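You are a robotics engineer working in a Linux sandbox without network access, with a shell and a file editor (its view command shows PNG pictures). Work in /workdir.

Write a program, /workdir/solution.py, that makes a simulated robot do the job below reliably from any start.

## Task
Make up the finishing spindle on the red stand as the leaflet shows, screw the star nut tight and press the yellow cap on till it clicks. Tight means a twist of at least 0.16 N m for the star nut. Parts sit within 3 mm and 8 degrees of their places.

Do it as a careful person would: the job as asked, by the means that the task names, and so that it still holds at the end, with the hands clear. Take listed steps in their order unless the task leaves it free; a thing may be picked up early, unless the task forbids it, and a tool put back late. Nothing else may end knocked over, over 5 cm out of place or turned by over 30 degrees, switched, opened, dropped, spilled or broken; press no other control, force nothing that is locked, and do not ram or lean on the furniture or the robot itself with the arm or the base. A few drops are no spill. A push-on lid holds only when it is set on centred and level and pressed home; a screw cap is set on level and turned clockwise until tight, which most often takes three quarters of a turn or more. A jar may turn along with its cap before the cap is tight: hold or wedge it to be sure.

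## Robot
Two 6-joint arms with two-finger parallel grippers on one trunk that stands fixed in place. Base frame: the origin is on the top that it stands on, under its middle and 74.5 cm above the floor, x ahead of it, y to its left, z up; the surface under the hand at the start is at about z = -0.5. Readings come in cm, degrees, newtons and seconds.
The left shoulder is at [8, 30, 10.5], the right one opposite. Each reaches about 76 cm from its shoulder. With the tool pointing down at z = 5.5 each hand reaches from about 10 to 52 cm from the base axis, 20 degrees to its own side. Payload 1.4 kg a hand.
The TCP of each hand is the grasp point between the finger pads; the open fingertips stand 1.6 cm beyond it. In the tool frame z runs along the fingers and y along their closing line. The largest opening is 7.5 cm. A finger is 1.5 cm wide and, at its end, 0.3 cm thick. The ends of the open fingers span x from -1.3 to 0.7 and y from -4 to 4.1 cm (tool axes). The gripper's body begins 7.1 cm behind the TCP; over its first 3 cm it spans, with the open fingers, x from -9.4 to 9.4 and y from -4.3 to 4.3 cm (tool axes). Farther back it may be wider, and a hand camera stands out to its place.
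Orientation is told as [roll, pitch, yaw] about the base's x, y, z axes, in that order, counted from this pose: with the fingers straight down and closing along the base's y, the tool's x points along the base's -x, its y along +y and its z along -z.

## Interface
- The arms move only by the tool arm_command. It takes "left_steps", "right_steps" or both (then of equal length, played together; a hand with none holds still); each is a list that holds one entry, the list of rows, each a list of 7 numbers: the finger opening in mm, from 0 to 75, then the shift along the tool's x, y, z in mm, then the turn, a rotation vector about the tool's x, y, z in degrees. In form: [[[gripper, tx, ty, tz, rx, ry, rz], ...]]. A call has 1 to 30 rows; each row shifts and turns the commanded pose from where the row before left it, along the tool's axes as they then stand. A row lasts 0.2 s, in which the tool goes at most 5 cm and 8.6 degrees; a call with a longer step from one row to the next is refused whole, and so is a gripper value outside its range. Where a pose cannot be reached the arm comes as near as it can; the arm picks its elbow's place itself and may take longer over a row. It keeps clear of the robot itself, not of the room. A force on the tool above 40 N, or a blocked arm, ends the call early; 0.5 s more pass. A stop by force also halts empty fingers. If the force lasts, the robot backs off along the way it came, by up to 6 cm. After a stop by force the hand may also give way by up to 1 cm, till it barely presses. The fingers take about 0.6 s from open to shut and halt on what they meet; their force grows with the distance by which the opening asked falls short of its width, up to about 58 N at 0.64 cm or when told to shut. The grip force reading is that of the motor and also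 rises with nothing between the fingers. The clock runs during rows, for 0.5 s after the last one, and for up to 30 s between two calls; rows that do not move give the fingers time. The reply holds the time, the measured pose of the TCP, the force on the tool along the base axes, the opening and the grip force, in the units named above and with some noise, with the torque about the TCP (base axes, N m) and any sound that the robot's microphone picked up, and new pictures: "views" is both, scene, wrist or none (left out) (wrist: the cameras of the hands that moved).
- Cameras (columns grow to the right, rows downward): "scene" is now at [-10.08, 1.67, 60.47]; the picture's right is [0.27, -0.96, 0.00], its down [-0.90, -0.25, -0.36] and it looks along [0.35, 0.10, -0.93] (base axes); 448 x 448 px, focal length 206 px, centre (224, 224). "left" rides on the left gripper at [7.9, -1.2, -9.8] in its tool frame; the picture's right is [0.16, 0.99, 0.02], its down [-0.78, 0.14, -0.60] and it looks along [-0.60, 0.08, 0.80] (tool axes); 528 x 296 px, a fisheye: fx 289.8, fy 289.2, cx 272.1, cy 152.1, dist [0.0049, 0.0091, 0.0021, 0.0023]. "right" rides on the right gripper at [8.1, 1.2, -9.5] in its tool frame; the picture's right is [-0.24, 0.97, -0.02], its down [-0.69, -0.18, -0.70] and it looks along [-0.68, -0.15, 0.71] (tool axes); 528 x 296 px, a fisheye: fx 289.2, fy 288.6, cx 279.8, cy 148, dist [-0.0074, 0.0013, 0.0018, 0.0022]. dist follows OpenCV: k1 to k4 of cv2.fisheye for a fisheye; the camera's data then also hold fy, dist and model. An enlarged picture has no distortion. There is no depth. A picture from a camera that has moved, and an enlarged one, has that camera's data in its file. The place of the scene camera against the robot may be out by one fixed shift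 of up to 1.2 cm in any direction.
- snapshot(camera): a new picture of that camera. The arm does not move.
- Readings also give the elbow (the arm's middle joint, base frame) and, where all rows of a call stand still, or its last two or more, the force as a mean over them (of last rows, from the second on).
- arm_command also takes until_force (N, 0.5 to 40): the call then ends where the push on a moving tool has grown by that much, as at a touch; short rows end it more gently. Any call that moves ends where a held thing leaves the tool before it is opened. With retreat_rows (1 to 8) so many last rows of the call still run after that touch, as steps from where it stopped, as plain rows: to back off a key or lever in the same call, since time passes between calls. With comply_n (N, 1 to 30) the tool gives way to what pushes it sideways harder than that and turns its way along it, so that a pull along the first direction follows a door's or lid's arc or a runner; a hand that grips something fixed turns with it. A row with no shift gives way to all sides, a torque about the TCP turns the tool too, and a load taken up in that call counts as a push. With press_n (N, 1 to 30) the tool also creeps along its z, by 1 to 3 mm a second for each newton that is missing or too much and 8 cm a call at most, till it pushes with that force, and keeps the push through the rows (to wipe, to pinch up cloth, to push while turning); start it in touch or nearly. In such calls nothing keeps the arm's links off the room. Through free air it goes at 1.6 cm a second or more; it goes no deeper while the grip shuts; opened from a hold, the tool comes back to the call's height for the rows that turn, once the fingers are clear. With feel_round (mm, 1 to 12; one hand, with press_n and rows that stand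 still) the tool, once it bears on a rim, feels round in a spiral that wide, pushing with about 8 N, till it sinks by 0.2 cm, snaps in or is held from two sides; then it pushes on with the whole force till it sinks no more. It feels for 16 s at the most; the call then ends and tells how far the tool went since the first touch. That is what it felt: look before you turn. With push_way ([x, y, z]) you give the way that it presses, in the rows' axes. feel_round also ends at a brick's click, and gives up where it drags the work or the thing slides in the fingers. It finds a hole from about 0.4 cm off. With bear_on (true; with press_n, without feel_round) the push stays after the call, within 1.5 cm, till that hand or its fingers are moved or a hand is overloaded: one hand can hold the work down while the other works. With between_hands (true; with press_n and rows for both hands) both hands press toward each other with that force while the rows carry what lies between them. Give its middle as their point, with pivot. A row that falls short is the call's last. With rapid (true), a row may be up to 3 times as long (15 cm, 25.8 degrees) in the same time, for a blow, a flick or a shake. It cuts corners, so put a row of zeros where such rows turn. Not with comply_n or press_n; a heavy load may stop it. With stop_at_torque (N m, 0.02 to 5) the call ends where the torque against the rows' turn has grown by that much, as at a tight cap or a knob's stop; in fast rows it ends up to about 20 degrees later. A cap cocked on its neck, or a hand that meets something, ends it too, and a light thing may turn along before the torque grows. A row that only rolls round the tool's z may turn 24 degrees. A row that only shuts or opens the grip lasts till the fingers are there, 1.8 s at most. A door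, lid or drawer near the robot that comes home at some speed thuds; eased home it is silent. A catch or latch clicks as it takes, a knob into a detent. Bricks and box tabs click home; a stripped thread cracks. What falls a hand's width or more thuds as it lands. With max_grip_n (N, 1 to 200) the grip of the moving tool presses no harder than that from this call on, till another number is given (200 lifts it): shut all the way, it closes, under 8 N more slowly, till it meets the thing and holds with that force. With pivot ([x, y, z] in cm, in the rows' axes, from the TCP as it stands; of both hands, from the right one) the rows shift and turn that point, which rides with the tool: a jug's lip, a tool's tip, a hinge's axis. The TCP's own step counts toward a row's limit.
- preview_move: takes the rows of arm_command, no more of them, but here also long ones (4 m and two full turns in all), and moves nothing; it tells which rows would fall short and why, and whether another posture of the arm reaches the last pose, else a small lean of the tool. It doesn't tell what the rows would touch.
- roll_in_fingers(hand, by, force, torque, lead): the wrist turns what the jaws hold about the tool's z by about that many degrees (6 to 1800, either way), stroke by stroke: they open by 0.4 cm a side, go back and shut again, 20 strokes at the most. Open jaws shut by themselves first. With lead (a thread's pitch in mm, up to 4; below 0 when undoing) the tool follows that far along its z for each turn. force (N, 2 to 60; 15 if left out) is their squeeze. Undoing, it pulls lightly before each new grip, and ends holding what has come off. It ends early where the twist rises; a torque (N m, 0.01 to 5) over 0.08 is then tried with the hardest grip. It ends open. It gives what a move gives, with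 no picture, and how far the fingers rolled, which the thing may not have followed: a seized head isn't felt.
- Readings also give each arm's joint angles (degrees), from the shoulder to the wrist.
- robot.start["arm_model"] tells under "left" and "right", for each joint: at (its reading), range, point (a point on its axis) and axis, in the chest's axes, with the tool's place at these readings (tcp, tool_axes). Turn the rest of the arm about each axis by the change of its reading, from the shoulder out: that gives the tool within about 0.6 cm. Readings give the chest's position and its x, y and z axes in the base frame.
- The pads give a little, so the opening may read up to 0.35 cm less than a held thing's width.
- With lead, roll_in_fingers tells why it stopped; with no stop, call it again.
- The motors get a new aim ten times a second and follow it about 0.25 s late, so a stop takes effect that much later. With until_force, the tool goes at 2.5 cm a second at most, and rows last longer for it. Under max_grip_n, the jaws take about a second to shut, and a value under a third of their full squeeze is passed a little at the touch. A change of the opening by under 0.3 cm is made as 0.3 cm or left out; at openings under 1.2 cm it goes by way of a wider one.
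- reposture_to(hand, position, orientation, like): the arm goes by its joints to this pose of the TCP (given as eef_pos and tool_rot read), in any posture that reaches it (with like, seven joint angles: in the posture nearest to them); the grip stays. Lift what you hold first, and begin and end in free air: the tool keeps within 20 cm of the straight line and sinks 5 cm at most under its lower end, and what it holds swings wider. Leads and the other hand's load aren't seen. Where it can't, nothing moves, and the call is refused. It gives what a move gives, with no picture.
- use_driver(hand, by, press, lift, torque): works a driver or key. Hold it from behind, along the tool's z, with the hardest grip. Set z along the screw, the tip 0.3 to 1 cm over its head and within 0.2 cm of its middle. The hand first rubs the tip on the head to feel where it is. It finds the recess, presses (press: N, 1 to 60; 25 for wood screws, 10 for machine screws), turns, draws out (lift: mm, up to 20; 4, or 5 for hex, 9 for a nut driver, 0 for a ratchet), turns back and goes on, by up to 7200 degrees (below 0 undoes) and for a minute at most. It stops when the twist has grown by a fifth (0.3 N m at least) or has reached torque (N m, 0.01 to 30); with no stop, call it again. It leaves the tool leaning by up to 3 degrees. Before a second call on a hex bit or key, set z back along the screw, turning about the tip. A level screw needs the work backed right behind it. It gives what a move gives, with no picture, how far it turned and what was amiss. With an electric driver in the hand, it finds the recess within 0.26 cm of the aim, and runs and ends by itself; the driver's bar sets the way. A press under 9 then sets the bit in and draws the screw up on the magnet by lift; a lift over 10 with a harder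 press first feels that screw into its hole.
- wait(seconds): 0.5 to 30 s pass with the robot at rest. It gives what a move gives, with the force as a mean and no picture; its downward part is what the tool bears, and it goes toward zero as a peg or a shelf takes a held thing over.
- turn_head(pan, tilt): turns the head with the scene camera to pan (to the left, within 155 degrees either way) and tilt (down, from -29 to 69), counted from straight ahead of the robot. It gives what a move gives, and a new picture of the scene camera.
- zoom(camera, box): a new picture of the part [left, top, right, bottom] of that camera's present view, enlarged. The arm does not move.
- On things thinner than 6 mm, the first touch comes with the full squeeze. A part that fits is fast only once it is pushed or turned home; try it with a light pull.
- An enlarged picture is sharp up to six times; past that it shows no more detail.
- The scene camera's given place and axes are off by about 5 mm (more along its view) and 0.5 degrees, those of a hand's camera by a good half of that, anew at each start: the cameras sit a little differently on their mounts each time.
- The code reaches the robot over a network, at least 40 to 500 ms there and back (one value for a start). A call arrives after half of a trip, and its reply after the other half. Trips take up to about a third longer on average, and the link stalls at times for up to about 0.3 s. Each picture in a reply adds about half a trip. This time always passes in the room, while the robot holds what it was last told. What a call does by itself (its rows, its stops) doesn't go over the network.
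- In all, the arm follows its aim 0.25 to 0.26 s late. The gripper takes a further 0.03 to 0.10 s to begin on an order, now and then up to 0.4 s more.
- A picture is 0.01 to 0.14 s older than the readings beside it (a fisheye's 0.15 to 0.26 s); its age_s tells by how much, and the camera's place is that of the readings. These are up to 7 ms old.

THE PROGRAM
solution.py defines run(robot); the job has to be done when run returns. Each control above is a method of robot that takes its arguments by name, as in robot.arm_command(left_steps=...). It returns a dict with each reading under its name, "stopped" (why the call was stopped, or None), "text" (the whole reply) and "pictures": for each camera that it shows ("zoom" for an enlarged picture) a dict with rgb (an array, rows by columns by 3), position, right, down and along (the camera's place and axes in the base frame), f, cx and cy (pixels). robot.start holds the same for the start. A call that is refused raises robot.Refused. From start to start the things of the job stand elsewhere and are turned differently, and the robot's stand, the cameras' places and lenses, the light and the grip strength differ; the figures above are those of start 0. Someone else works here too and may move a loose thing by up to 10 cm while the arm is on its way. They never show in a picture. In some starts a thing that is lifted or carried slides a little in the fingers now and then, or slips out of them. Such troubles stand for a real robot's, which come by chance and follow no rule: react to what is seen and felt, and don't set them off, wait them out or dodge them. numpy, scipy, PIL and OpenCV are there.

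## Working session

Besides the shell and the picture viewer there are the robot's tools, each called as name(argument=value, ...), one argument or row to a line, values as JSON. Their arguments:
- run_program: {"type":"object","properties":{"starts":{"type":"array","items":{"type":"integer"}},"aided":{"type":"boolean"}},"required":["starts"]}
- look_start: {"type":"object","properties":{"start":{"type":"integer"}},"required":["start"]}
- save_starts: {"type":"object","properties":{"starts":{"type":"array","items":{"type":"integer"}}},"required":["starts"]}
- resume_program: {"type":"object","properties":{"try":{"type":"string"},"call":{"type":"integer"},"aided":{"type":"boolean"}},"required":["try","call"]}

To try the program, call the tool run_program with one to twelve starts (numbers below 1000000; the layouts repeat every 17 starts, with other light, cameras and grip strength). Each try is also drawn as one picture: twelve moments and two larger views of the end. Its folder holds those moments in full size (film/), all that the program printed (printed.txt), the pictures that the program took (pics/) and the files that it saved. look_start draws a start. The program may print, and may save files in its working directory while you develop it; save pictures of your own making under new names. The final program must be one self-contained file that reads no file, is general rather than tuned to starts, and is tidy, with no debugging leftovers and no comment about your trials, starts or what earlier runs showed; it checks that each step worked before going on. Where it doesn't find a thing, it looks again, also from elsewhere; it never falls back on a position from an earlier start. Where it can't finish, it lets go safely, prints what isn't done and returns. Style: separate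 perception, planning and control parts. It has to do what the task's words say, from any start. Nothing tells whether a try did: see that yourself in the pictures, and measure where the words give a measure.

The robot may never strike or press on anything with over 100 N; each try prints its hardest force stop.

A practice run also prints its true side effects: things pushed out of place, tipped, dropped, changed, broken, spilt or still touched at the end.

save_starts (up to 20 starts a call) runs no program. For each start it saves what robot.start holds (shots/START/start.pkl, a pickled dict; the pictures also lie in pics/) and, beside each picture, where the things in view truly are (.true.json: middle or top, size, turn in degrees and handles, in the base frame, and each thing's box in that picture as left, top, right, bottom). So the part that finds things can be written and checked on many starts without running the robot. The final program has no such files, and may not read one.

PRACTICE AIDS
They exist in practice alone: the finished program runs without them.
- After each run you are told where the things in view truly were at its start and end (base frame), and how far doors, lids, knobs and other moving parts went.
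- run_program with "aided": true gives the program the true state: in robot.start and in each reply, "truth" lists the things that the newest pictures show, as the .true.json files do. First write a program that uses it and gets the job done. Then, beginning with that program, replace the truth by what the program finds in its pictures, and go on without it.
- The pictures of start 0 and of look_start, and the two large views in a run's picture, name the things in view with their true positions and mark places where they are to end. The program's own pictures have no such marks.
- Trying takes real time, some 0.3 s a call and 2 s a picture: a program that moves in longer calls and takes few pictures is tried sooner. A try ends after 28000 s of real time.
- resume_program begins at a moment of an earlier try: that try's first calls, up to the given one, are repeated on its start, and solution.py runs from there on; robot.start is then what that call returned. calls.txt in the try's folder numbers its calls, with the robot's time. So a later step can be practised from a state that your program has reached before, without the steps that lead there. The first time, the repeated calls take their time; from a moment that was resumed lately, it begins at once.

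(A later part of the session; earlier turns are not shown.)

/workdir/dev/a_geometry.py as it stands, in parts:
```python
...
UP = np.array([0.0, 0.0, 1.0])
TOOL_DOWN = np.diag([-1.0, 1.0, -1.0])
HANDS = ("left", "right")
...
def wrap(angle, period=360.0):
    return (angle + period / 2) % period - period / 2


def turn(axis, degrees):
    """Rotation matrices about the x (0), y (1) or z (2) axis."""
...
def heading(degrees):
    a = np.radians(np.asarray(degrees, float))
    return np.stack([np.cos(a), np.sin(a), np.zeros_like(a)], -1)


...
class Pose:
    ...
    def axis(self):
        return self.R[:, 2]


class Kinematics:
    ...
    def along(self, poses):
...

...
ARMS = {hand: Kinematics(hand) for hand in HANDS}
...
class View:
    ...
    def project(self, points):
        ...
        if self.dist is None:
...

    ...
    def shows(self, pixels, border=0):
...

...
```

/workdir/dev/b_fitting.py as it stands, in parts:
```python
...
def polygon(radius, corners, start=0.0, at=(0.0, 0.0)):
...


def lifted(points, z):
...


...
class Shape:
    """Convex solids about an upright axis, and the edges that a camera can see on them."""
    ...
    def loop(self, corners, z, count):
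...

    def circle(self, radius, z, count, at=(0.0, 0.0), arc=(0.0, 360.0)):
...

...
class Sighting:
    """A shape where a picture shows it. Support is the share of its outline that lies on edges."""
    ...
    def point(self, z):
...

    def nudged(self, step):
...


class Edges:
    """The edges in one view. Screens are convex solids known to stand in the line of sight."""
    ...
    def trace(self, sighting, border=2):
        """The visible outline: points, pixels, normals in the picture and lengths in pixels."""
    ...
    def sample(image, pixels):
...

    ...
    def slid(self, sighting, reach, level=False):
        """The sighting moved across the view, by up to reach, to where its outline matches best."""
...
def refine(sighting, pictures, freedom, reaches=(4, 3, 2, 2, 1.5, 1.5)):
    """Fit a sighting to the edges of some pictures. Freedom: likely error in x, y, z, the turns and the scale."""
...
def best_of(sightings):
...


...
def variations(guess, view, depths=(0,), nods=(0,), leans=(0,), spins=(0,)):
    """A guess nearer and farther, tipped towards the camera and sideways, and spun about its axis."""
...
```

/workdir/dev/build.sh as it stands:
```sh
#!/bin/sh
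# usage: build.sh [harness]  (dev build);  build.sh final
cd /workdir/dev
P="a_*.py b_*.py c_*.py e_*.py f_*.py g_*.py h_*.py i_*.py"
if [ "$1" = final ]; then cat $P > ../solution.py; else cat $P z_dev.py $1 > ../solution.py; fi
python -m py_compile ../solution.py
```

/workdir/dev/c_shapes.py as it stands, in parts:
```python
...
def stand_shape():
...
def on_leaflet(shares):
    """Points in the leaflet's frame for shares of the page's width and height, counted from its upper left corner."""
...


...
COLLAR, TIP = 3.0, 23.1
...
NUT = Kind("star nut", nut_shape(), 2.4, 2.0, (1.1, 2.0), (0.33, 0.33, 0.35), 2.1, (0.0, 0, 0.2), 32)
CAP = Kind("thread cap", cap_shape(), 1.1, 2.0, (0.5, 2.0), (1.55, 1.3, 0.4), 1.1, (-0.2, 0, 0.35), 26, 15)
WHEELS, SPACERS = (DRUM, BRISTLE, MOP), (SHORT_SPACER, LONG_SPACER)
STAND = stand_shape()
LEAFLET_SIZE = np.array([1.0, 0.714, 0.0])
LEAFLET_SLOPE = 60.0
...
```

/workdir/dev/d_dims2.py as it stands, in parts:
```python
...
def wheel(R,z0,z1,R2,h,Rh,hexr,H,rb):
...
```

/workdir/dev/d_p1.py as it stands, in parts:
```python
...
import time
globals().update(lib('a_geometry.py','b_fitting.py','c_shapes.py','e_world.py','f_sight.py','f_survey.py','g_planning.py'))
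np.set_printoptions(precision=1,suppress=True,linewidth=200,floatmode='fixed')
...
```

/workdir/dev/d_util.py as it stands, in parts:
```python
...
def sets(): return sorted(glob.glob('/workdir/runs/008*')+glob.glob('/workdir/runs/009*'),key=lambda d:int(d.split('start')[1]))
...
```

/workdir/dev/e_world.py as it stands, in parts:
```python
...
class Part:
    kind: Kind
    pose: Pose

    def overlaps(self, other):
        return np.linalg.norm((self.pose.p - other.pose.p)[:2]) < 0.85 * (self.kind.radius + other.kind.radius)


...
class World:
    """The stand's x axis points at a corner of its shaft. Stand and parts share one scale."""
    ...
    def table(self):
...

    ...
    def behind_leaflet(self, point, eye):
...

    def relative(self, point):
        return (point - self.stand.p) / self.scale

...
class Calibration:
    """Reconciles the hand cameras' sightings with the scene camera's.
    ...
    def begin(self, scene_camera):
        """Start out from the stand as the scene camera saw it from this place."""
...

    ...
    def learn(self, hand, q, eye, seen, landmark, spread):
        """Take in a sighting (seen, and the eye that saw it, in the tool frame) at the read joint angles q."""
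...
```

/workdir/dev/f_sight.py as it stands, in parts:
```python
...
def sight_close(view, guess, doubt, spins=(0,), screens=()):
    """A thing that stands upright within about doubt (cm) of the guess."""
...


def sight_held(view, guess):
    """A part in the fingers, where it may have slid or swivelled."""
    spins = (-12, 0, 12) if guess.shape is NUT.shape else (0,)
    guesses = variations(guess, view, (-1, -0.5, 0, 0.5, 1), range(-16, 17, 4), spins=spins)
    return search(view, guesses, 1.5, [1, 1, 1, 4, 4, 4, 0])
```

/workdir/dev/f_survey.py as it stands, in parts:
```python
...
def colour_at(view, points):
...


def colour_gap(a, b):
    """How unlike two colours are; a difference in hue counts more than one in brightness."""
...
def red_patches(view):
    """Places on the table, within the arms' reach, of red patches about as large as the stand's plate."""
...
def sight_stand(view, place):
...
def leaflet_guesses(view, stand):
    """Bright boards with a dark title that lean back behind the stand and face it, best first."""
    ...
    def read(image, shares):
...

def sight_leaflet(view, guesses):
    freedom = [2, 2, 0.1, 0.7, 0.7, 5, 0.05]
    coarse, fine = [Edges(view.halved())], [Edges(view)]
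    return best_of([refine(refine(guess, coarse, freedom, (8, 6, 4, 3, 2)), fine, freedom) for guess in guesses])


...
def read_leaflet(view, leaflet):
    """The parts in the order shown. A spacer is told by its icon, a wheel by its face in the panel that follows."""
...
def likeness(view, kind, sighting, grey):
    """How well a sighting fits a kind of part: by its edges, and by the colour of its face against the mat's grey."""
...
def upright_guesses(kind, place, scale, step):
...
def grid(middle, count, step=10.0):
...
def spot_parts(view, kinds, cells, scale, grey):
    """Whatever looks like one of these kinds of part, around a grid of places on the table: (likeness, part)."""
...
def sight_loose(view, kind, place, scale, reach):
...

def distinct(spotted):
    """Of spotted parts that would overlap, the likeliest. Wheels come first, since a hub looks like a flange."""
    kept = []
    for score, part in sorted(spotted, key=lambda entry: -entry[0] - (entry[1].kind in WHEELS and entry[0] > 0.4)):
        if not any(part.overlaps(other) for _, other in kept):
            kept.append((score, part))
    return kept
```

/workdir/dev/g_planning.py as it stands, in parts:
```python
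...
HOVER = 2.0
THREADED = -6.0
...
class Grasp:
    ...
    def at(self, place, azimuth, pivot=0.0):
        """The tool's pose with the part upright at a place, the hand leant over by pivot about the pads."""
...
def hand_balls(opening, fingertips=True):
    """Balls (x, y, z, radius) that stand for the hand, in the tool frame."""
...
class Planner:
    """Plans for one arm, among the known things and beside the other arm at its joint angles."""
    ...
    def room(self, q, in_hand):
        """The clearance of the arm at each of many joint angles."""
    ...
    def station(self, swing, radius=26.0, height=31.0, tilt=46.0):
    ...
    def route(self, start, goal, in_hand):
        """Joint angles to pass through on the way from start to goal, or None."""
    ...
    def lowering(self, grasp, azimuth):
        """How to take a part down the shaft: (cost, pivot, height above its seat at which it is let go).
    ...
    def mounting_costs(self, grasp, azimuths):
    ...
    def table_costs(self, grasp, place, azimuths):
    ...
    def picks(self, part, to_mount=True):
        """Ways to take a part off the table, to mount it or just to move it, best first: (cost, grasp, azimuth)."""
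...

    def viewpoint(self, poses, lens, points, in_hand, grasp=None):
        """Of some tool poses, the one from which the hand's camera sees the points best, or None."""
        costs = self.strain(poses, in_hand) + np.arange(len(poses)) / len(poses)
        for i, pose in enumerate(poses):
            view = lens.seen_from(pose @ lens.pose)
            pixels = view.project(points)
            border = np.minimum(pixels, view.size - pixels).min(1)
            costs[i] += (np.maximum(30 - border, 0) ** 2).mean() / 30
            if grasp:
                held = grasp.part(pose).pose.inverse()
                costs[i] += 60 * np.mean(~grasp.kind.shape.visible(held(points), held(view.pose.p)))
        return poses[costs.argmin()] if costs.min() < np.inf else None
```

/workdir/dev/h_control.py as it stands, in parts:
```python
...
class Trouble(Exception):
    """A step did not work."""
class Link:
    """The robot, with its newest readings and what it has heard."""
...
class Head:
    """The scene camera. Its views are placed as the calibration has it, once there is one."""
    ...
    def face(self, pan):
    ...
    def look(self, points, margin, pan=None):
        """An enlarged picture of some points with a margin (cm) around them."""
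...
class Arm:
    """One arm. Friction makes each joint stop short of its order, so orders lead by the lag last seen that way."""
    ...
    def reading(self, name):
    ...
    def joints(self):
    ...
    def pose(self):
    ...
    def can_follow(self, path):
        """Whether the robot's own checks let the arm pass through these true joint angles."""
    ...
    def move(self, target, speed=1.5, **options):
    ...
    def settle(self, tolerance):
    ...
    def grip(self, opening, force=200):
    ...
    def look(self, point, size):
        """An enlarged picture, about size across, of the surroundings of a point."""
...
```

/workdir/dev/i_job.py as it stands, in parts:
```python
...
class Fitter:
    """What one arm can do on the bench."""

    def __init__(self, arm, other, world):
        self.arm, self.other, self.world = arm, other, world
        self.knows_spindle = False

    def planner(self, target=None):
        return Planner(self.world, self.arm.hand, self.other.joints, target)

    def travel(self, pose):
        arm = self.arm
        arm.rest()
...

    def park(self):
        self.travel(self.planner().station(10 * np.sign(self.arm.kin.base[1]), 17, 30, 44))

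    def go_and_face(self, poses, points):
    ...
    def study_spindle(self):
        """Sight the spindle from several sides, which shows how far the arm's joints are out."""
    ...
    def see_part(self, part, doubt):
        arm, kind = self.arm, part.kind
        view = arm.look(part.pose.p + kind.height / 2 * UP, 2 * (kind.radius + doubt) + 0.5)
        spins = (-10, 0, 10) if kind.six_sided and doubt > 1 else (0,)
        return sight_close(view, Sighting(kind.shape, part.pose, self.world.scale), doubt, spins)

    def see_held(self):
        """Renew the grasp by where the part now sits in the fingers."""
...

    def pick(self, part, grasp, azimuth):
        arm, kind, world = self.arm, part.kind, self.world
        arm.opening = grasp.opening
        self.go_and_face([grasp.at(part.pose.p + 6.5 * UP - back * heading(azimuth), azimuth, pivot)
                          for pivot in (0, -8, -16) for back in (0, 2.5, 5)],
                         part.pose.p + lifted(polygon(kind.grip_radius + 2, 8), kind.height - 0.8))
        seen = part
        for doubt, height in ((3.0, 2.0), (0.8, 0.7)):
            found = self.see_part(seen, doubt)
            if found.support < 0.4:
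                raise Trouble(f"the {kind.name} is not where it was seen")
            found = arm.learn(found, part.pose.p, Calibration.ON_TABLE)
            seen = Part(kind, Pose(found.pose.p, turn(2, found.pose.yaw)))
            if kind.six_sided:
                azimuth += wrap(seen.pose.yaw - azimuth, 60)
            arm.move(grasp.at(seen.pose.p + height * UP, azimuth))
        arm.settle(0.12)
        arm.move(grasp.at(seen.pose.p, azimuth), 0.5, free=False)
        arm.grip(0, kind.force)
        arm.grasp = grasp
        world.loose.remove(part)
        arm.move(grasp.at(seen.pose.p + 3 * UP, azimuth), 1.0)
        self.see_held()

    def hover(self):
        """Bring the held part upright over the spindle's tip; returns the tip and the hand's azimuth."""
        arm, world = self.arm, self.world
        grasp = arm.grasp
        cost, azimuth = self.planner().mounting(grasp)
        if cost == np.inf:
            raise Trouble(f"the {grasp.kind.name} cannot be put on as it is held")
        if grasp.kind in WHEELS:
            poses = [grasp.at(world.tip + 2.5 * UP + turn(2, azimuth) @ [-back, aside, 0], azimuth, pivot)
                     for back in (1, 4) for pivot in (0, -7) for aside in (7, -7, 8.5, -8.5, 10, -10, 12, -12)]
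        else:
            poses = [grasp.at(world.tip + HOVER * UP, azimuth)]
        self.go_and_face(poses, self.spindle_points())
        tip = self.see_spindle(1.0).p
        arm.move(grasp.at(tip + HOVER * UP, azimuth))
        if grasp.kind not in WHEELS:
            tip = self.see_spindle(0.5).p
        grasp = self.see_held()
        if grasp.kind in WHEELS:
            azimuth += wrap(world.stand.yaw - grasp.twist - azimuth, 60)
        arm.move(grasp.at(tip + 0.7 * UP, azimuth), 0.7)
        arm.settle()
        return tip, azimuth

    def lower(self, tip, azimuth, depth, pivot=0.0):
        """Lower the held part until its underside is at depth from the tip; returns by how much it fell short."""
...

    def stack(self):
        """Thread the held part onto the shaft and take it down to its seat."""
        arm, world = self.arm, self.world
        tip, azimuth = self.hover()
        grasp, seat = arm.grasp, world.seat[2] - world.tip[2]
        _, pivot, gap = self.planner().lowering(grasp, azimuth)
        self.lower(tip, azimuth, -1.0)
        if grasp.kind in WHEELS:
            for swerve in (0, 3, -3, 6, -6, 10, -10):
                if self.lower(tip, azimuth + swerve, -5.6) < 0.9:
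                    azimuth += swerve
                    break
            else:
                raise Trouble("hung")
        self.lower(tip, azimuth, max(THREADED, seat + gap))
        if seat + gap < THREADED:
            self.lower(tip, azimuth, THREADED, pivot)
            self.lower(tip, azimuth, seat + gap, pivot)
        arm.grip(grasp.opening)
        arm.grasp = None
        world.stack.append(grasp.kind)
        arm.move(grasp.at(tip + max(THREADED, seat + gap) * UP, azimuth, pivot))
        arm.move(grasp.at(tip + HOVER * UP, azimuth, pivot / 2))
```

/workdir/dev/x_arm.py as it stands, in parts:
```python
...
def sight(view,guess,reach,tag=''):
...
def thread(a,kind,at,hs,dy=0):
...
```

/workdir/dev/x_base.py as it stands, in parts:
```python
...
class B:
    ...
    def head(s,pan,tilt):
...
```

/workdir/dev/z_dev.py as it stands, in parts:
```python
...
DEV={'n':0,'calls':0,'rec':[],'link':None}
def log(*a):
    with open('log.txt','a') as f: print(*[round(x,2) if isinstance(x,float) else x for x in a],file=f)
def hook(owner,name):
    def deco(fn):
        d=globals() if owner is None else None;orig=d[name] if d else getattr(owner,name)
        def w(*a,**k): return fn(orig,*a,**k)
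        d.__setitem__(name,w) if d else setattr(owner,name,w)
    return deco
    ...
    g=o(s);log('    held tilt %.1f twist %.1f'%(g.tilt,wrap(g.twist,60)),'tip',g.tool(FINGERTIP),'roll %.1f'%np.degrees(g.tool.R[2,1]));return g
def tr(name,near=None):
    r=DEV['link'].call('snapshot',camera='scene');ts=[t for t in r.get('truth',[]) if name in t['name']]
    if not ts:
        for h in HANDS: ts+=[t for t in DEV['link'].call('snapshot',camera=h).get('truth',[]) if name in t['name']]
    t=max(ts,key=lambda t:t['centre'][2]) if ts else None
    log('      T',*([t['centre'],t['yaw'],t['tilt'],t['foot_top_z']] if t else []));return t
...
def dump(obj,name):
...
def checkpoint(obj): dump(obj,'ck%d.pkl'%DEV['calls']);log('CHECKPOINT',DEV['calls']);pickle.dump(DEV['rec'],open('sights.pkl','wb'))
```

```bash
cd /workdir/dev && python - <<'E'
def sub(f,a,b,n=1):
    s=open(f).read();assert a in s,(f,a);open(f,'w').write(s.replace(a,b,n))
sub('f_survey.py','''def distinct(spotted):''','''def clutter(edges, place, radius, grey):
    """Near zero where a round patch of the table shows the bare mat."""
    points = place + np.vstack([lifted(polygon(r, int(12 * r)), 0) for r in np.arange(0.5, radius, 0.3)])
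    pixels = edges.view.project(points)
    busy = np.linalg.norm(edges.sample(edges.grain, pixels), axis=1) > 0.6
    return 10 * np.mean(busy | ~edges.view.shows(pixels)) + colour_gap(colour_at(edges.view, points) / grey, np.ones(3))


def sight_on_spindle(view, kind, world):
    """The likeliest sighting of a part anywhere on the spindle above the stack."""
    edges = Edges(view)
    heights = np.arange(-0.3, world.tip[2] - world.seat[2] + 0.5, 0.15)
    rough = [edges.slid(guess, 0.5) for height in heights
             for guess in upright_guesses(kind, world.seat + height * UP, world.scale, 10 if kind is NUT else 60)]
    return refine(best_of(rough), [edges], [0.3, 0.3, 0.3, 2, 2, 6, 0])


def distinct(spotted):''')
sub('g_planning.py','''    def viewpoint(self''','''    def setting_down(self, grasp, place):
        """The cost and the hand's azimuth for putting a held part on the table."""
        azimuths = self.azimuths(place)
        costs = self.table_costs(grasp, place, azimuths)
        return costs.min(), azimuths[costs.argmin()]

    def viewpoint(self''')
s=open('i_job.py').read()
a=s.index('    def pick(self');b=s.index('    def hover(self')
s=s[:a]+'''    def pick(self, part, grasp, azimuth):
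        arm, kind = self.arm, part.kind
        if not self.knows_spindle:
            self.study_spindle()
        arm.opening = grasp.opening
        self.go_and_face([grasp.at(part.pose.p + 6.5 * UP - back * heading(azimuth), azimuth, pivot)
                          for pivot in (0, -8, -16, 10, 20) for back in (0, 2.5, 5)],
                         part.pose.p + lifted(polygon(kind.grip_radius + 2, 8), kind.height - 0.8))
        seen = part
        for doubt, height in ((3.0, 2.0), (0.8, 0.8)):
            found = self.see_part(seen, doubt)
            if found.support < 0.4:
                raise Trouble(f"the {kind.name} is not where it was seen")
            found = arm.learn(found, part.pose.p, Calibration.ON_TABLE)
            seen = Part(kind, Pose(found.pose.p, turn(2, found.pose.yaw)))
            if kind.six_sided:
                azimuth += wrap(seen.pose.yaw - azimuth, 60)
                part.pose, part.turn_known = Pose(part.pose.p, seen.pose.R), True
            if self.planner(part).table_costs(grasp, part.pose.p, [azimuth])[0] == np.inf:
                raise Trouble(f"the {kind.name} cannot be taken from this side")
            arm.move(grasp.at(seen.pose.p + height * UP, azimuth))
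        arm.settle(0.15)
        arm.move(grasp.at(seen.pose.p, azimuth), 0.5, free=False)
        self.take(grasp)
        self.world.loose.remove(part)
        arm.move(grasp.at(seen.pose.p + 3 * UP, azimuth), 1.0)
        self.see_held()

    def take(self, grasp):
        if abs(self.arm.grip(0, grasp.kind.force) - grasp.width) > 0.65:
            self.arm.grip(grasp.opening)
            raise Trouble(f"the fingers did not close on the {grasp.kind.name}")
        self.arm.grasp = grasp

    def let_go(self):
        grasp, self.arm.grasp = self.arm.grasp, None
        self.arm.grip(grasp.opening)

    def set_down(self, place):
        arm, grasp = self.arm, self.arm.grasp
        _, azimuth = self.planner().setting_down(grasp, place)
        self.travel(grasp.at(place + 5 * UP, azimuth))
        arm.move(grasp.at(place, azimuth), 0.7, free=False)
        self.let_go()
        self.world.loose.append(Part(grasp.kind, Pose(place, turn(2, azimuth + grasp.twist))))
        arm.move(grasp.at(place + 5 * UP, azimuth))

'''+s[b:]
s=s.replace('''        spins = (-10, 0, 10) if kind.six_sided and doubt > 1 else (0,)
        return sight_close(view, Sighting(kind.shape, part.pose, self.world.scale), doubt, spins)''','''        guess = Sighting(kind.shape, part.pose, self.world.scale)
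        found = sight_close(view, guess, doubt, (-10, 0, 10) if kind is NUT and doubt > 1 else (0,))
        return sight_bore(view, found) if kind in WHEELS else found''')
s=s.replace('''    def park(self):
        self.travel(self.planner().station(10 * np.sign(self.arm.kin.base[1]), 17, 30, 44))
''','''    def park(self, posture=0):
        """Draw the arm up and back, where it hides little of the bench."""
        q = np.array(self.PARKED[posture], float) * [np.sign(self.arm.kin.base[1]), 1, 1, 1, 1, 1]
        if np.abs(self.arm.joints - q).max() > 8:
            self.travel(self.arm.kin.pose(q))
''')
s=s.replace('''    """What one arm can do on the bench."""
''','''    """What one arm can do on the bench."""

    PARKED = [(10, -55, 95, 55, 0, 0), (-25, -20, 75, 45, 0, 0)]
''')
s=s.replace('''        arm.move(grasp.at(tip + 0.7 * UP, azimuth), 0.7)
        arm.settle()''','''        arm.move(grasp.at(tip + UP, azimuth), 0.5)
        arm.settle(0.08 if grasp.kind in (NUT, CAP) else 0.15)''')
s=s[:s.index('    def stack(self')]+'''    def thread(self):
        """Slip the held part over the spindle's tip; returns the tip and the hand's azimuth."""
        arm = self.arm
        for _ in range(3):
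            tip, azimuth = self.hover()
            grasp = arm.grasp
            if self.lower(tip, azimuth, -1.8) < 1.1 and abs(self.see_held().tilt - grasp.tilt) < 12:
                arm.grasp = grasp
                return tip, azimuth
            arm.move(grasp.at(tip + 3 * UP, azimuth))
            self.see_held()
        raise Trouble(f"the {arm.grasp.kind.name} does not go over the spindle's tip")

    def stack(self):
        """Thread the held part onto the shaft and take it down to its seat."""
        arm, world = self.arm, self.world
        tip, azimuth = self.thread()
        grasp, seat = arm.grasp, world.seat[2] - world.tip[2]
        _, pivot, gap = self.planner().lowering(grasp, azimuth)
        entered = max(THREADED, seat + gap)
        try:
            for swerve in (0, 3, -3, 6, -6, 10, -10, 16, -16, 30, -30):
                if self.lower(tip, azimuth + swerve, entered) < 1.2:
                    azimuth += swerve
                    break
            if seat + gap < THREADED:
                for depth in np.linspace(THREADED, seat + gap, int((THREADED - seat - gap) / 4) + 2):
                    if self.lower(tip, azimuth, depth, pivot) > 1.8:
                        break
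        finally:
            self.let_go()
            arm.move(grasp.at(tip + entered * UP, azimuth, pivot))
            arm.move(grasp.at(tip + HOVER * UP, azimuth, pivot / 2))

    def mount(self):
        {NUT: self.screw_on, CAP: self.press_on}.get(self.arm.grasp.kind, self.stack)()

    def screw_on(self):
        raise Trouble("no")

    def press_on(self):
        raise Trouble("no")
'''
open('i_job.py','w').write(s)
sub('e_world.py','''    pose: Pose

    def overlaps''','''    pose: Pose
    turn_known: bool = False

    def overlaps''')
sub('f_sight.py','''def sight_held(view, guess):''','''def sight_bore(view, wheel):
    """The wheel, spun about its axis until its six-sided bore fits the picture."""
    edges = [Edges(view, blur=0.8)]
    bores = variations(replace(wheel, shape=BORE), view, spins=range(-30, 30, 6))
    bore = best_of([refine(guess, edges, [0.05, 0.05, 0.05, 0, 0, 5, 0], (3, 2, 1.5)) for guess in bores])
    return wheel.nudged([0, 0, 0, *(wrap(bore.pose.yaw - wheel.pose.yaw) * wheel.pose.axis), 0])


def sight_held(view, guess):''')
sub('c_shapes.py','''STAND = stand_shape()
''','''STAND, BORE = stand_shape(), Shape().loop(polygon(1.01, 6), 3.8, 8)
''')
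E
cat > j_job.py <<'E'


class Surveyor:
    """Finds things with the scene camera, and keeps the world up to date."""

    TILES = [(47, 0), (7, 0), (47, 42), (47, -42), (7, 42), (7, -42)]
    SURE = 0.52

    def __init__(self, head):
        self.head, self.fitters, self.grey = head, [], None
        stand = self.find_stand()
        self.world = World(Pose(stand.pose.p, turn(2, stand.pose.yaw)), stand.scale)
        self.calibration = Calibration(self.world, head.whole.pose.p)
        self.find_leaflet()

    def find_stand(self):
        for pan in (0, 45, -45):
            for place in red_patches(self.head.face(pan))[:3]:
                found = sight_stand(self.head.look([place + 9 * UP], 14, pan), place)
                if found.support > 0.45:
                    return found
        raise Trouble("the red stand is not to be seen")

    def find_leaflet(self):
        """Locate the leaflet; returns a view of the whole page."""
        for pan in (0, 45, -45):
            guesses = leaflet_guesses(self.head.face(pan), self.world.stand.p)
            found = sight_leaflet(self.head.look(page_corners(guesses[0]), 4, pan), guesses)
            if found.support > 0.4:
                view = self.head.look(page_corners(found), 1)
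                self.world.leaflet = sight_leaflet(view, [found])
                return view
        raise Trouble("the leaflet is not to be seen")

    def take_stock(self):
        """With the arms out of the view, sight the stand and the leaflet again; returns the parts in their order."""
        self.clear_view()
        world, stand = self.world, self.find_stand()
        world.stand, world.scale = Pose(stand.pose.p, turn(2, stand.pose.yaw)), stand.scale
        self.calibration.begin(self.head.whole.pose.p)
        self.head.calibration = self.calibration
        self.grey = colour_at(self.head.whole, world.stand.p + lifted(polygon(12, 60), 0))
        return read_leaflet(self.find_leaflet(), world.leaflet)

    def clear_view(self, posture=0):
        for fitter in self.fitters:
            fitter.park(posture)

    def missing(self, kinds):
        found = [part.kind for part in self.world.loose]
        return [kind for kind in dict.fromkeys(kinds) if found.count(kind) < kinds.count(kind)]

    def close_up(self, part, pan=None):
        """Renew a part's pose by an enlarged picture; returns its likeness."""
        kind = part.kind
        view = self.head.look([part.pose.p + UP], kind.radius + 3, pan)
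        found = sight_loose(view, kind, part.pose.p, self.world.scale, 2)
        score = likeness(view, kind, found, self.grey)
        if score > self.SURE and not (part.turn_known and np.linalg.norm(found.pose.p - part.pose.p) < 0.7):
            found = sight_bore(view, found) if kind in WHEELS else found
            part.pose, part.turn_known = Pose(found.pose.p, turn(2, found.pose.yaw)), False
        return score

    def adopt(self, spotted, kinds, confirm):
        """Add spotted parts of the missing kinds to the world."""
        world = self.world
        for score, part in distinct(spotted):
            taken = any(part.overlaps(other) for other in world.loose) or np.linalg.norm(part.pose.p - world.stand.p) < 4
            if part.kind in self.missing(kinds) and score > 0.33 and not taken and confirm(score, part):
                world.loose.append(part)

    def scan(self, kinds, tiles, pan=None):
        world, spotted = self.world, []
        for x, y in tiles if self.missing(kinds) else ():
            cells = grid(np.array([x, y, world.table]), 5)
            view = self.head.look([cells.mean(0)], 28, pan)
            spotted += [(score, part) for score, part in spot_parts(view, self.missing(kinds), cells, world.scale, self.grey)
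                        if not world.hides(part.pose.p, view.pose.p)]
        self.adopt(spotted, kinds, lambda score, part: self.close_up(part, pan) > self.SURE)

    def search(self, kinds):
        """Look for those of these parts whose places are not known, from more and more sides."""
        for posture in range(len(Fitter.PARKED)):
            if self.missing(kinds):
                self.clear_view(posture)
            self.scan(kinds, self.TILES)
            for side in (1, -1):
                self.scan(kinds, [(-3, 0), (12, 42 * side)], 90 * side)

    def locate(self, kind):
        """The loose parts of a kind, seen afresh."""
        world = self.world
        self.clear_view()
        world.loose = [part for part in world.loose if part.kind is not kind or self.close_up(part) > self.SURE]
        self.search([kind])
        self.clear_view()
        if self.missing([kind]):
            raise Trouble(f"the {kind.name} is nowhere to be seen")
        return [part for part in world.loose if part.kind is kind]

    def height_on_spindle(self, kind):
        """How far above its seat the next part sits on the spindle, or None if it is not on it."""
        world = self.world
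        self.clear_view()
        view = self.head.look([world.seat, world.tip], kind.radius + 1.5, 0)
        found = sight_on_spindle(view, kind, world)
        return found.pose.p[2] - world.seat[2] if likeness(view, kind, found, self.grey) > 0.45 else None


class Job:
    ATTEMPTS = 6
    RELAY = 16

    def __init__(self, robot):
        link = Link(robot)
        self.surveyor = Surveyor(Head(link))
        self.world = world = self.surveyor.world
        arms = [Arm(link, hand, self.surveyor.calibration) for hand in HANDS]
        self.fitters = self.surveyor.fitters = [Fitter(arm, other, world) for arm, other in (arms, arms[::-1])
                                                if not world.behind_leaflet(arm.pose.p, world.tip)]
        self.order = self.surveyor.take_stock()

    def best_pick(self, parts, to_mount):
        """The best way to take one of these parts: (cost, fitter, part, grasp, azimuth)."""
        options = [(cost, fitter, part, grasp, azimuth) for part in parts for fitter in self.fitters
                   for cost, grasp, azimuth in fitter.planner(part).picks(part, to_mount)]
        for option in sorted(options, key=lambda option: option[0])[:40]:
            _, fitter, part, grasp, azimuth = option
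            if fitter.arm.can_follow(fitter.arm.kin.along([grasp.at(part.pose.p + z * UP, azimuth) for z in (3, 0)])):
                return option
        return np.inf, None, None, None, None

    def put_aside(self, fitter):
        """Set the held part down on the bare mat, where it is easy to take again."""
        world, grasp = self.world, fitter.arm.grasp
        places = grid(np.array([30, fitter.arm.kin.base[1] / 2, world.table]), 11, 4)
        edges = Edges(self.surveyor.head.look([places.mean(0)], 30))
        options = []
        for place in places:
            cost = 10 * clutter(edges, place, grasp.kind.radius + 1.5, self.surveyor.grey)
            if cost < 12 and world.vacant(place, grasp.kind.radius + 1.5):
                options.append((cost + fitter.planner().setting_down(grasp, place)[0], place))
        if not options or min(cost for cost, _ in options) == np.inf:
            raise Trouble(f"there is no free place for the {grasp.kind.name}")
        fitter.set_down(min(options, key=lambda option: option[0])[1])

    def fetch(self, kind):
        """Get a part into the hand that can mount it, by way of a better place on the table if need be."""
        parts = self.surveyor.locate(kind)
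        cost, fitter, *pick = self.best_pick(parts, True)
        if cost > self.RELAY:
            easier, mover, *move = self.best_pick(parts, False)
            if easier + self.RELAY < cost:
                mover.pick(*move)
                self.put_aside(mover)
                cost, fitter, *pick = self.best_pick(self.surveyor.locate(kind), True)
        if not fitter:
            raise Trouble(f"the {kind.name} is out of reach")
        fitter.pick(*pick)
        return fitter

    def clear_hands(self):
        for fitter in self.fitters:
            if fitter.arm.grasp and fitter.arm.reading("grip_width") > 0.4:
                self.put_aside(fitter)
            fitter.arm.grasp = None
            fitter.park()

    def fit(self, kind):
        for _ in range(self.ATTEMPTS):
            try:
                self.fetch(kind).mount()
            except Trouble as trouble:
                print(f"Trouble: {trouble}.")
            self.clear_hands()
            height = self.surveyor.height_on_spindle(kind)
            if height is not None:
                self.world.stack.append(kind)
                return
        raise Trouble(f"the {kind.name} could not be put on")
E
python - <<'E'
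def sub(f,a,b,n=1):
    s=open(f).read();assert a in s,(f,a);open(f,'w').write(s.replace(a,b,n))
import os;os.chdir('/workdir/dev')
sub('f_survey.py','''def sight_leaflet(view''','''def page_corners(leaflet):
    return leaflet.pose(on_leaflet(np.array([[0, 0], [1, 0], [1, 1], [0, 1]])) * leaflet.scale)


def sight_leaflet(view''')
sub('e_world.py','''    def relative(self, point):''','''    def hides(self, point, eye):
        """Whether the leaflet or the stack lies in the line of sight."""
        z = COLLAR
        for kind in self.stack:
            z += kind.height
            crossing = point + (eye - point) * (self.table + z * self.scale - point[2]) / (eye[2] - point[2])
            if np.linalg.norm((crossing - self.stand.p)[:2]) < kind.radius:
                return True
        return self.behind_leaflet(point, eye)

    def vacant(self, place, radius):
        gaps = [np.linalg.norm(place - part.pose.p) - part.kind.radius for part in self.loose]
        return min(gaps + [np.linalg.norm(place - self.stand.p) - 12]) > radius and not self.behind_leaflet(place, self.tip)

    def relative(self, point):''')
sub('build.sh','i_*.py"','i_*.py j_*.py"')
sub('z_dev.py','''def tr(name''','''@hook(Surveyor,'close_up')
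def _(o,s,p,*a):
    r=o(s,p,*a);log('   close_up',p.kind.name,p.pose.p,'yaw %.0f like %.2f'%(p.pose.yaw%60,r));return r
@hook(Surveyor,'height_on_spindle')
def _(o,s,k):
    r=o(s,k);log('   on_spindle',k.name,r);return r
@hook(None,'sight_on_spindle')
def _(o,view,k,w):
    s=o(view,k,w);im=view.rgb.copy();DEV['n']+=1
    for u,v in Edges(view).trace(s)[1]: cv2.circle(im,(int(u+.5),int(v+.5)),1,(0,255,0),-1)
    cv2.imwrite('s%03d.jpg'%DEV['n'],im[...,::-1]);log('    sight',DEV['n'],'on spindle',s.pose.p-w.seat,'lean',np.degrees(s.pose.axis[:2]),'sup %.2f'%s.support);dump((view,k,w),'on%03d.pkl'%DEV['n']);return s
@hook(Job,'best_pick')
def _(o,s,p,m):
    r=o(s,p,m);log('   best_pick',m,*([r[0],r[1].arm.hand,r[2].pose.p,'tilt',r[3].tilt,'az',r[4]] if r[1] else []));return r
@hook(Job,'fit')
def _(o,s,k):
    log('=====',k.name,'t%.0f'%DEV['link'].readings['clock']);checkpoint(s);return o(s,k)
def print(*a): log('PRINT',*a)
def tr(name''')
E
cat > x5.py <<'E'
def run(robot):
    try:
        j=Job(robot);w=j.world;log(w.stand.p,w.stand.yaw,w.scale,w.leaflet.pose.p,w.leaflet.support,[k.name for k in j.order],[f.arm.hand for f in j.fitters])
        j.surveyor.search(j.order);log('MISSING',[k.name for k in j.surveyor.missing(j.order)],'t',DEV['link'].readings['clock'])
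        for k in j.order[:7]: j.fit(k)
        checkpoint(j)
    except Exception: log(traceback.format_exc())
E
./build.sh x5.py
```

```text
(no output)
```

run_program(
  starts=[5,14],
  aided=true,
)

```text
start 5: the program crashed; ended at 2 s after 2 calls; force stops 0; side effects: none; picture: runs/021_start5/film.png
truly, at the start (base frame, cm): spindle flange middle [29.4, 16.0, -0.3], turned -117.0 degrees; scouring drum middle [16.6, -18.2, 1.1], turned 147.0 degrees; short spacer middle [38.3, 3.2, 0.0], turned 30.0 degrees; bristle wheel middle [38.9, -48.4, 1.1], turned -119.0 degrees; long spacer middle [30.5, -27.1, 0.4], turned -43.0 degrees; calico mop middle [29.1, 32.1, 1.1], turned -6.0 degrees; spindle flange middle [9.8, -9.1, -0.3], turned 32.0 degrees; star nut middle [41.6, -21.3, 0.3], turned 107.0 degrees; thread cap middle [8.2, 9.8, 0.3], turned -66.0 degrees; spindle leaflet middle [58.4, 0.0, 11.6], turned -94.0 degrees; sandal footbed middle [30.8, 65.5, 2.4], turned 4.0 degrees; sole cement tin middle [76.2, 54.4, 4.5], turned 73.0 degrees
truly, at the end (base frame, cm): spindle flange middle [29.4, 16.0, -0.3], turned -117.0 degrees; scouring drum middle [16.6, -18.2, 1.1], turned 147.0 degrees; short spacer middle [38.3, 3.2, 0.0], turned 30.0 degrees; bristle wheel middle [38.9, -48.4, 1.1], turned -119.0 degrees; long spacer middle [30.5, -27.1, 0.4], turned -43.0 degrees; calico mop middle [29.1, 32.1, 1.1], turned -6.0 degrees; spindle flange middle [9.8, -9.1, -0.3], turned 32.0 degrees; star nut middle [41.6, -21.3, 0.3], turned 107.0 degrees; spindle leaflet middle [58.4, 0.0, 11.6], turned -94.0 degrees; sandal footbed middle [30.8, 65.5, 2.4], turned 4.0 degrees; sole cement tin middle [76.2, 54.4,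 4.5], turned 73.0 degrees
Traceback (most recent call last):
  File "solution.py", line 1816, in run
    j=Job(robot);w=j.world;log(w.stand.p,w.stand.yaw,w.scale,w.leaflet.pose.p,w.leaflet.support,[k.name for k in j.order],[f.arm.hand for f in j.fitters])
  File "solution.py", line 1674, in __init__
    self.surveyor = Surveyor(Head(link))
                    ~~~~~~~~^^^^^^^^^^^^
  File "solution.py", line 1569, in __init__
    stand = self.find_stand()
  File "solution.py", line 1577, in find_stand
    found = sight_stand(self.head.look([place + 9 * UP], 14, pan), place)
  File "solution.py", line 785, in sight_stand
    found = search(view, guesses, 3, freedom, level=True)
  File "solution.py", line 1750, in w
    def w(*a,**k): return fn(orig,*a,**k)
                          ~~^^^^^^^^^^^^^
  File "solution.py", line 1770, in _
    log('    sight',DEV['n'],'#%d'%DEV['calls'],'off',s.pose.p-g.pose.p,'lean',np.degrees(s.pose.axis[:2]),'yaw %.1f (%.1f) sup %.2f'%(s.pose.yaw,wrap(s.pose.yaw-g.pose.yaw),s.support))
    ~~~^^^^^^^^^^^^^^^^^^^^^^^^^^^^^^^^^^^^^^^^^^^^^^^^^^^^^^^^^^^^^^^^^^^^^^^^^^^^^^^^^^^^^^^^^^^^^^^^^^^^^^^^^^^^^^^^^^^^^^^^^^^^^^^^^^^^^^^^^^^^^^^^^^^^^^^^^^^^^^^^^^^^^^^^^^^^^^^^^^
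  File "solution.py", line 1746, in log
    with open('log.txt','a') as f: print(*[round(x,2) if isinstance(x,float) else x for x in a],file=f)
                                   ~~~~~^^^^^^^^^^^^^^^^^^^^^^^^^^^^^^^^^^^^^^^^^^^^^^^^^^^^^^^^^^^^^^^
TypeError: print() got an unexpected keyword argument 'file'

During handling of the above exception, another exception occurred:

Traceback (most recent call last):
  File "solution.py", line 1820, in run
    except Exception: log(traceback.format_exc())
                      ~~~^^^^^^^^^^^^^^^^^^^^^^^^
  File "solution.py", line 1746, in log
    with open('log.txt','a') as f: print(*[round(x,2) if isinstance(x,float) else x for x in a],file=f)
                                   ~~~~~^^^^^^^^^^^^^^^^^^^^^^^^^^^^^^^^^^^^^^^^^^^^^^^^^^^^^^^^^^^^^^^
TypeError: print() got an unexpected keyword argument 'file'

start 14: the program crashed; ended at 2 s after 2 calls; force stops 0; side effects: none; picture: runs/021_start14/film.png
truly, at the start (base frame, cm): spindle flange middle [21.7, 9.5, 0.2], turned -131.0 degrees; scouring drum middle [19.3, -24.8, 1.6], turned -97.0 degrees; short spacer middle [15.1, -4.5, 0.5], turned -149.0 degrees; bristle wheel middle [35.0, 40.1, 1.6], turned -24.0 degrees; long spacer middle [38.9, 4.4, 0.9], turned 116.0 degrees; calico mop middle [26.3, -57.1, 1.6], turned -132.0 degrees; spindle flange middle [35.8, -25.2, 0.2], turned 112.0 degrees; star nut middle [34.6, 24.1, 0.8], turned 128.0 degrees; thread cap middle [12.5, -14.6, 0.8], turned 131.0 degrees; spindle leaflet middle [54.2, -5.2, 13.0], turned -100.0 degrees; burnishing wax tin middle [63.5, -55.0, 3.1], turned -149.0 degrees; sandal footbed middle [36.6, 65.6, 2.8], turned -1.0 degrees
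truly, at the end (base frame, cm): spindle flange middle [21.7, 9.5, 0.2], turned -131.0 degrees; scouring drum middle [19.3, -24.8, 1.6], turned -97.0 degrees; short spacer middle [15.1, -4.5, 0.5], turned -149.0 degrees; bristle wheel middle [35.0, 40.1, 1.6], turned -24.0 degrees; long spacer middle [38.9, 4.4, 0.9], turned 116.0 degrees; calico mop middle [26.3, -57.1, 1.6], turned -132.0 degrees; spindle flange middle [35.8, -25.2, 0.2], turned 112.0 degrees; star nut middle [34.6, 24.1, 0.8], turned 128.0 degrees; thread cap middle [12.5, -14.6, 0.8], turned 131.0 degrees; spindle leaflet middle [54.2, -5.2, 13.0], turned -100.0 degrees; burnishing wax tin middle [63.5, -55.0, 3.1], turned -149.0 degrees; sandal footbed middle [36.6, 65.6, 2.8], turned -1.0 degrees
Traceback (most recent call last):
  File "solution.py", line 1816, in run
    j=Job(robot);w=j.world;log(w.stand.p,w.stand.yaw,w.scale,w.leaflet.pose.p,w.leaflet.support,[k.name for k in j.order],[f.arm.hand for f in j.fitters])
  File "solution.py", line 1674, in __init__
    self.surveyor = Surveyor(Head(link))
                    ~~~~~~~~^^^^^^^^^^^^
  File "solution.py", line 1569, in __init__
    stand = self.find_stand()
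  File "solution.py", line 1577, in find_stand
    found = sight_stand(self.head.look([place + 9 * UP], 14, pan), place)
  File "solution.py", line 785, in sight_stand
    found = search(view, guesses, 3, freedom, level=True)
  File "solution.py", line 1750, in w
    def w(*a,**k): return fn(orig,*a,**k)
                          ~~^^^^^^^^^^^^^
  File "solution.py", line 1770, in _
    log('    sight',DEV['n'],'#%d'%DEV['calls'],'off',s.pose.p-g.pose.p,'lean',np.degrees(s.pose.axis[:2]),'yaw %.1f (%.1f) sup %.2f'%(s.pose.yaw,wrap(s.pose.yaw-g.pose.yaw),s.support))
    ~~~^^^^^^^^^^^^^^^^^^^^^^^^^^^^^^^^^^^^^^^^^^^^^^^^^^^^^^^^^^^^^^^^^^^^^^^^^^^^^^^^^^^^^^^^^^^^^^^^^^^^^^^^^^^^^^^^^^^^^^^^^^^^^^^^^^^^^^^^^^^^^^^^^^^^^^^^^^^^^^^^^^^^^^^^^^^^^^^^^^
  File "solution.py", line 1746, in log
    with open('log.txt','a') as f: print(*[round(x,2) if isinstance(x,float) else x for x in a],file=f)
                                   ~~~~~^^^^^^^^^^^^^^^^^^^^^^^^^^^^^^^^^^^^^^^^^^^^^^^^^^^^^^^^^^^^^^^
TypeError: print() got an unexpected keyword argument 'file'

During handling of the above exception, another exception occurred:

Traceback (most recent call last):
  File "solution.py", line 1820, in run
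    except Exception: log(traceback.format_exc())
                      ~~~^^^^^^^^^^^^^^^^^^^^^^^^
  File "solution.py", line 1746, in log
    with open('log.txt','a') as f: print(*[round(x,2) if isinstance(x,float) else x for x in a],file=f)
                                   ~~~~~^^^^^^^^^^^^^^^^^^^^^^^^^^^^^^^^^^^^^^^^^^^^^^^^^^^^^^^^^^^^^^^
TypeError: print() got an unexpected keyword argument 'file'
```

```bash
cd /workdir/dev && python - <<'E'
def sub(f,a,b,n=1):
    s=open(f).read();assert a in s,(f,a);open(f,'w').write(s.replace(a,b,n))
sub('z_dev.py',"print(*[round(x,2) if isinstance(x,float) else x for x in a],file=f)","f.write(' '.join(str(round(x,2) if isinstance(x,float) else x) for x in a)+'\\n')")
sub('z_dev.py',"def hook(","START=int(os.getcwd().split('start')[-1]) if 'start' in os.getcwd() else -1\ndef hook(")
E
cat > x5.py <<'E'
def run(robot):
    try:
        j=Job(robot);w=j.world;log(w.stand.p,w.stand.yaw,w.scale,w.leaflet.pose.p,w.leaflet.support,[k.name for k in j.order],[f.arm.hand for f in j.fitters])
        j.surveyor.search(j.order);log('MISSING',[k.name for k in j.surveyor.missing(j.order)],'t',DEV['link'].readings['clock'])
        if START==5:
            for k in j.order[:7]: j.fit(k)
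        checkpoint(j)
        if START!=5: World.seat=property(lambda s:s.tip-3.5*UP)
        f=j.fetch(NUT);tip,az=f.hover();tr('nut');checkpoint((j,f,tip,az));g=f.arm.grasp;DEV['F']=True
        azs=np.arange(-120,121,10);log(tip,az,[(d,round(c,1)) for d,c in zip(azs.tolist(),f.planner().mounting_costs(g,az+azs).tolist())])
        for d in (.3,0,-.3,-.6,-1,-1.5,-2,-2.5):
            f.lower(tip,az,d);tr('nut')
        checkpoint((j,f,tip,az))
        for d in (-15,-30,-45):
            f.lower(tip,az+d,-2.5);tr('nut')
        checkpoint((j,f,tip,az))
    except Exception: log(traceback.format_exc())
E
./build.sh x5.py
```

```text
(no output)
```

run_program(
  starts=[5,14],
  aided=true,
)

```text
start 5: the program ran to its end; ended at 6 s after 5 calls; force stops 0; side effects: none; picture: runs/022_start5/film.png
truly, at the start (base frame, cm): spindle flange middle [29.4, 16.0, -0.3], turned -117.0 degrees; scouring drum middle [16.6, -18.2, 1.1], turned 147.0 degrees; short spacer middle [38.3, 3.2, 0.0], turned 30.0 degrees; bristle wheel middle [38.9, -48.4, 1.1], turned -119.0 degrees; long spacer middle [30.5, -27.1, 0.4], turned -43.0 degrees; calico mop middle [29.1, 32.1, 1.1], turned -6.0 degrees; spindle flange middle [9.8, -9.1, -0.3], turned 32.0 degrees; star nut middle [41.6, -21.3, 0.3], turned 107.0 degrees; thread cap middle [8.2, 9.8, 0.3], turned -66.0 degrees; spindle leaflet middle [58.4, 0.0, 11.6], turned -94.0 degrees; sandal footbed middle [30.8, 65.5, 2.4], turned 4.0 degrees; sole cement tin middle [76.2, 54.4, 4.5], turned 73.0 degrees
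truly, at the end (base frame, cm): spindle flange middle [29.4, 16.0, -0.3], turned -117.0 degrees; scouring drum middle [16.6, -18.2, 1.1], turned 147.0 degrees; short spacer middle [38.3, 3.2, 0.0], turned 30.0 degrees; bristle wheel middle [38.9, -48.4, 1.1], turned -119.0 degrees; long spacer middle [30.5, -27.1, 0.4], turned -43.0 degrees; calico mop middle [29.1, 32.1, 1.1], turned -6.0 degrees; spindle flange middle [9.8, -9.1, -0.3], turned 32.0 degrees; star nut middle [41.6, -21.3, 0.3], turned 107.0 degrees; spindle leaflet middle [58.4, 0.0, 11.6], turned -94.0 degrees; sandal footbed middle [30.8, 65.5, 2.4], turned 4.0 degrees; sole cement tin middle [76.2, 54.4, 4.5], turned 73.0 degrees

start 14: the program ran to its end; ended at 6 s after 5 calls; force stops 0; side effects: none; picture: runs/022_start14/film.png
truly, at the start (base frame, cm): spindle flange middle [21.7, 9.5, 0.2], turned -131.0 degrees; scouring drum middle [19.3, -24.8, 1.6], turned -97.0 degrees; short spacer middle [15.1, -4.5, 0.5], turned -149.0 degrees; bristle wheel middle [35.0, 40.1, 1.6], turned -24.0 degrees; long spacer middle [38.9, 4.4, 0.9], turned 116.0 degrees; calico mop middle [26.3, -57.1, 1.6], turned -132.0 degrees; spindle flange middle [35.8, -25.2, 0.2], turned 112.0 degrees; star nut middle [34.6, 24.1, 0.8], turned 128.0 degrees; thread cap middle [12.5, -14.6, 0.8], turned 131.0 degrees; spindle leaflet middle [54.2, -5.2, 13.0], turned -100.0 degrees; burnishing wax tin middle [63.5, -55.0, 3.1], turned -149.0 degrees; sandal footbed middle [36.6, 65.6, 2.8], turned -1.0 degrees
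truly, at the end (base frame, cm): spindle flange middle [21.7, 9.5, 0.2], turned -131.0 degrees; scouring drum middle [19.3, -24.8, 1.6], turned -97.0 degrees; short spacer middle [15.1, -4.5, 0.5], turned -149.0 degrees; bristle wheel middle [35.0, 40.1, 1.6], turned -24.0 degrees; long spacer middle [38.9, 4.4, 0.9], turned 116.0 degrees; calico mop middle [26.3, -57.1, 1.6], turned -132.0 degrees; spindle flange middle [35.8, -25.2, 0.2], turned 112.0 degrees; star nut middle [34.6, 24.1, 0.8], turned 128.0 degrees; thread cap middle [12.5, -14.6, 0.8], turned 131.0 degrees; spindle leaflet middle [54.2, -5.2, 13.0], turned -100.0 degrees; burnishing wax tin middle [63.5, -55.0, 3.1], turned -149.0 degrees; sandal footbed middle [36.6, 65.6, 2.8], turned -1.0 degrees
```

```bash
cd /workdir && tail -12 runs/022_start5/log.txt | cut -c1-200
```

```text
    self.clear_view()
    ~~~~~~~~~~~~~~~^^
  File "solution.py", line 1605, in clear_view
    fitter.park(posture)
    ~~~~~~~~~~~^^^^^^^^^
  File "solution.py", line 1393, in park
    self.travel(self.arm.kin.pose(q))
    ~~~~~~~~~~~^^^^^^^^^^^^^^^^^^^^^^
  File "solution.py", line 1386, in travel
    raise Trouble(f"the {arm.hand} arm has no free way")
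<run_path>.Trouble: the left arm has no free way
```

```bash
cd /workdir/dev && cat > d_p4.py <<'E'
from d_p1 import *
w=world(sets()[5]);k=ARMS['left'];q0=k.joints(np.array([39.8,29.1,11.7]),TOOL_DOWN);qr=ARMS['right'].joints(np.array([39.8,-29.1,11.7]),TOOL_DOWN)
pl=Planner(w,'left',qr);b=hand_balls(7.5)
for q in [(10,-55,95,55,0,0),(-25,-20,75,45,0,0)]:
    q=np.array(q,float);p=k.pose(q);q1=k.joints(p.p,p.R);print(q0,q1,p.p,pl.room(np.linspace(q0,q1,12),b),pl.route(q0,q1,b))
E
python d_p4.py; head -5 ../runs/022_start5/log.txt | cut -c1-200; ls ../runs/022_start5/pics
```

```text
[-1.3 24.7 76.3 79.1 -0.0 -1.3] [-170.0  -31.2   97.9 -161.8   -0.0 -180.0] [20.9 32.6 41.8] [ 8.5  7.5  8.9  7.1  5.9 10.5  3.4  9.7  9.9  9.2  1.5  1.1] None
[-1.3 24.7 76.3 79.1 -0.0 -1.3] [-25.0 -20.0  75.0  45.0  -0.0  -0.0] [35.5 16.3 45.8] [ 8.5  9.9 10.1 10.2 10.4 10.5 10.5 10.5 10.4 10.2  9.9  9.6] [array([-25.0, -20.0,  75.0,  45.0,  -0.0,  -0.0])]
    sight 1 #2 off [ 0.23 -0.01 -0.  ] lean [0.11 0.  ] yaw 4.3 (-37.7) sup 0.76
Traceback (most recent call last):
  File "solution.py", line 1817, in run
    j=Job(robot);w=j.world;log(w.stand.p,w.stand.yaw,w.scale,w.leaflet.pose.p,w.leaflet.support,[k.name for k in j.order],[f.arm.hand for f in j.fitters])
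  File "solution.py", line 1679, in __init__
000_left.json
000_left.png
000_right.json
000_right.png
000_scene.json
000_scene.png
001_scene.json
001_scene.png
002_zoom.json
002_zoom.png
003_zoom.json
003_zoom.png
004_zoom.json
004_zoom.png
```

```bash
cd /workdir/dev && sed -i 's/PARKED = \[(10, -55, 95, 55, 0, 0), (-25, -20, 75, 45, 0, 0)\]/PARKED = [(10, -40, 105, 42, 0, 0), (-30, -15, 80, 45, 0, 0)]/' i_job.py && ./build.sh x5.py
```

```text
(no output)
```

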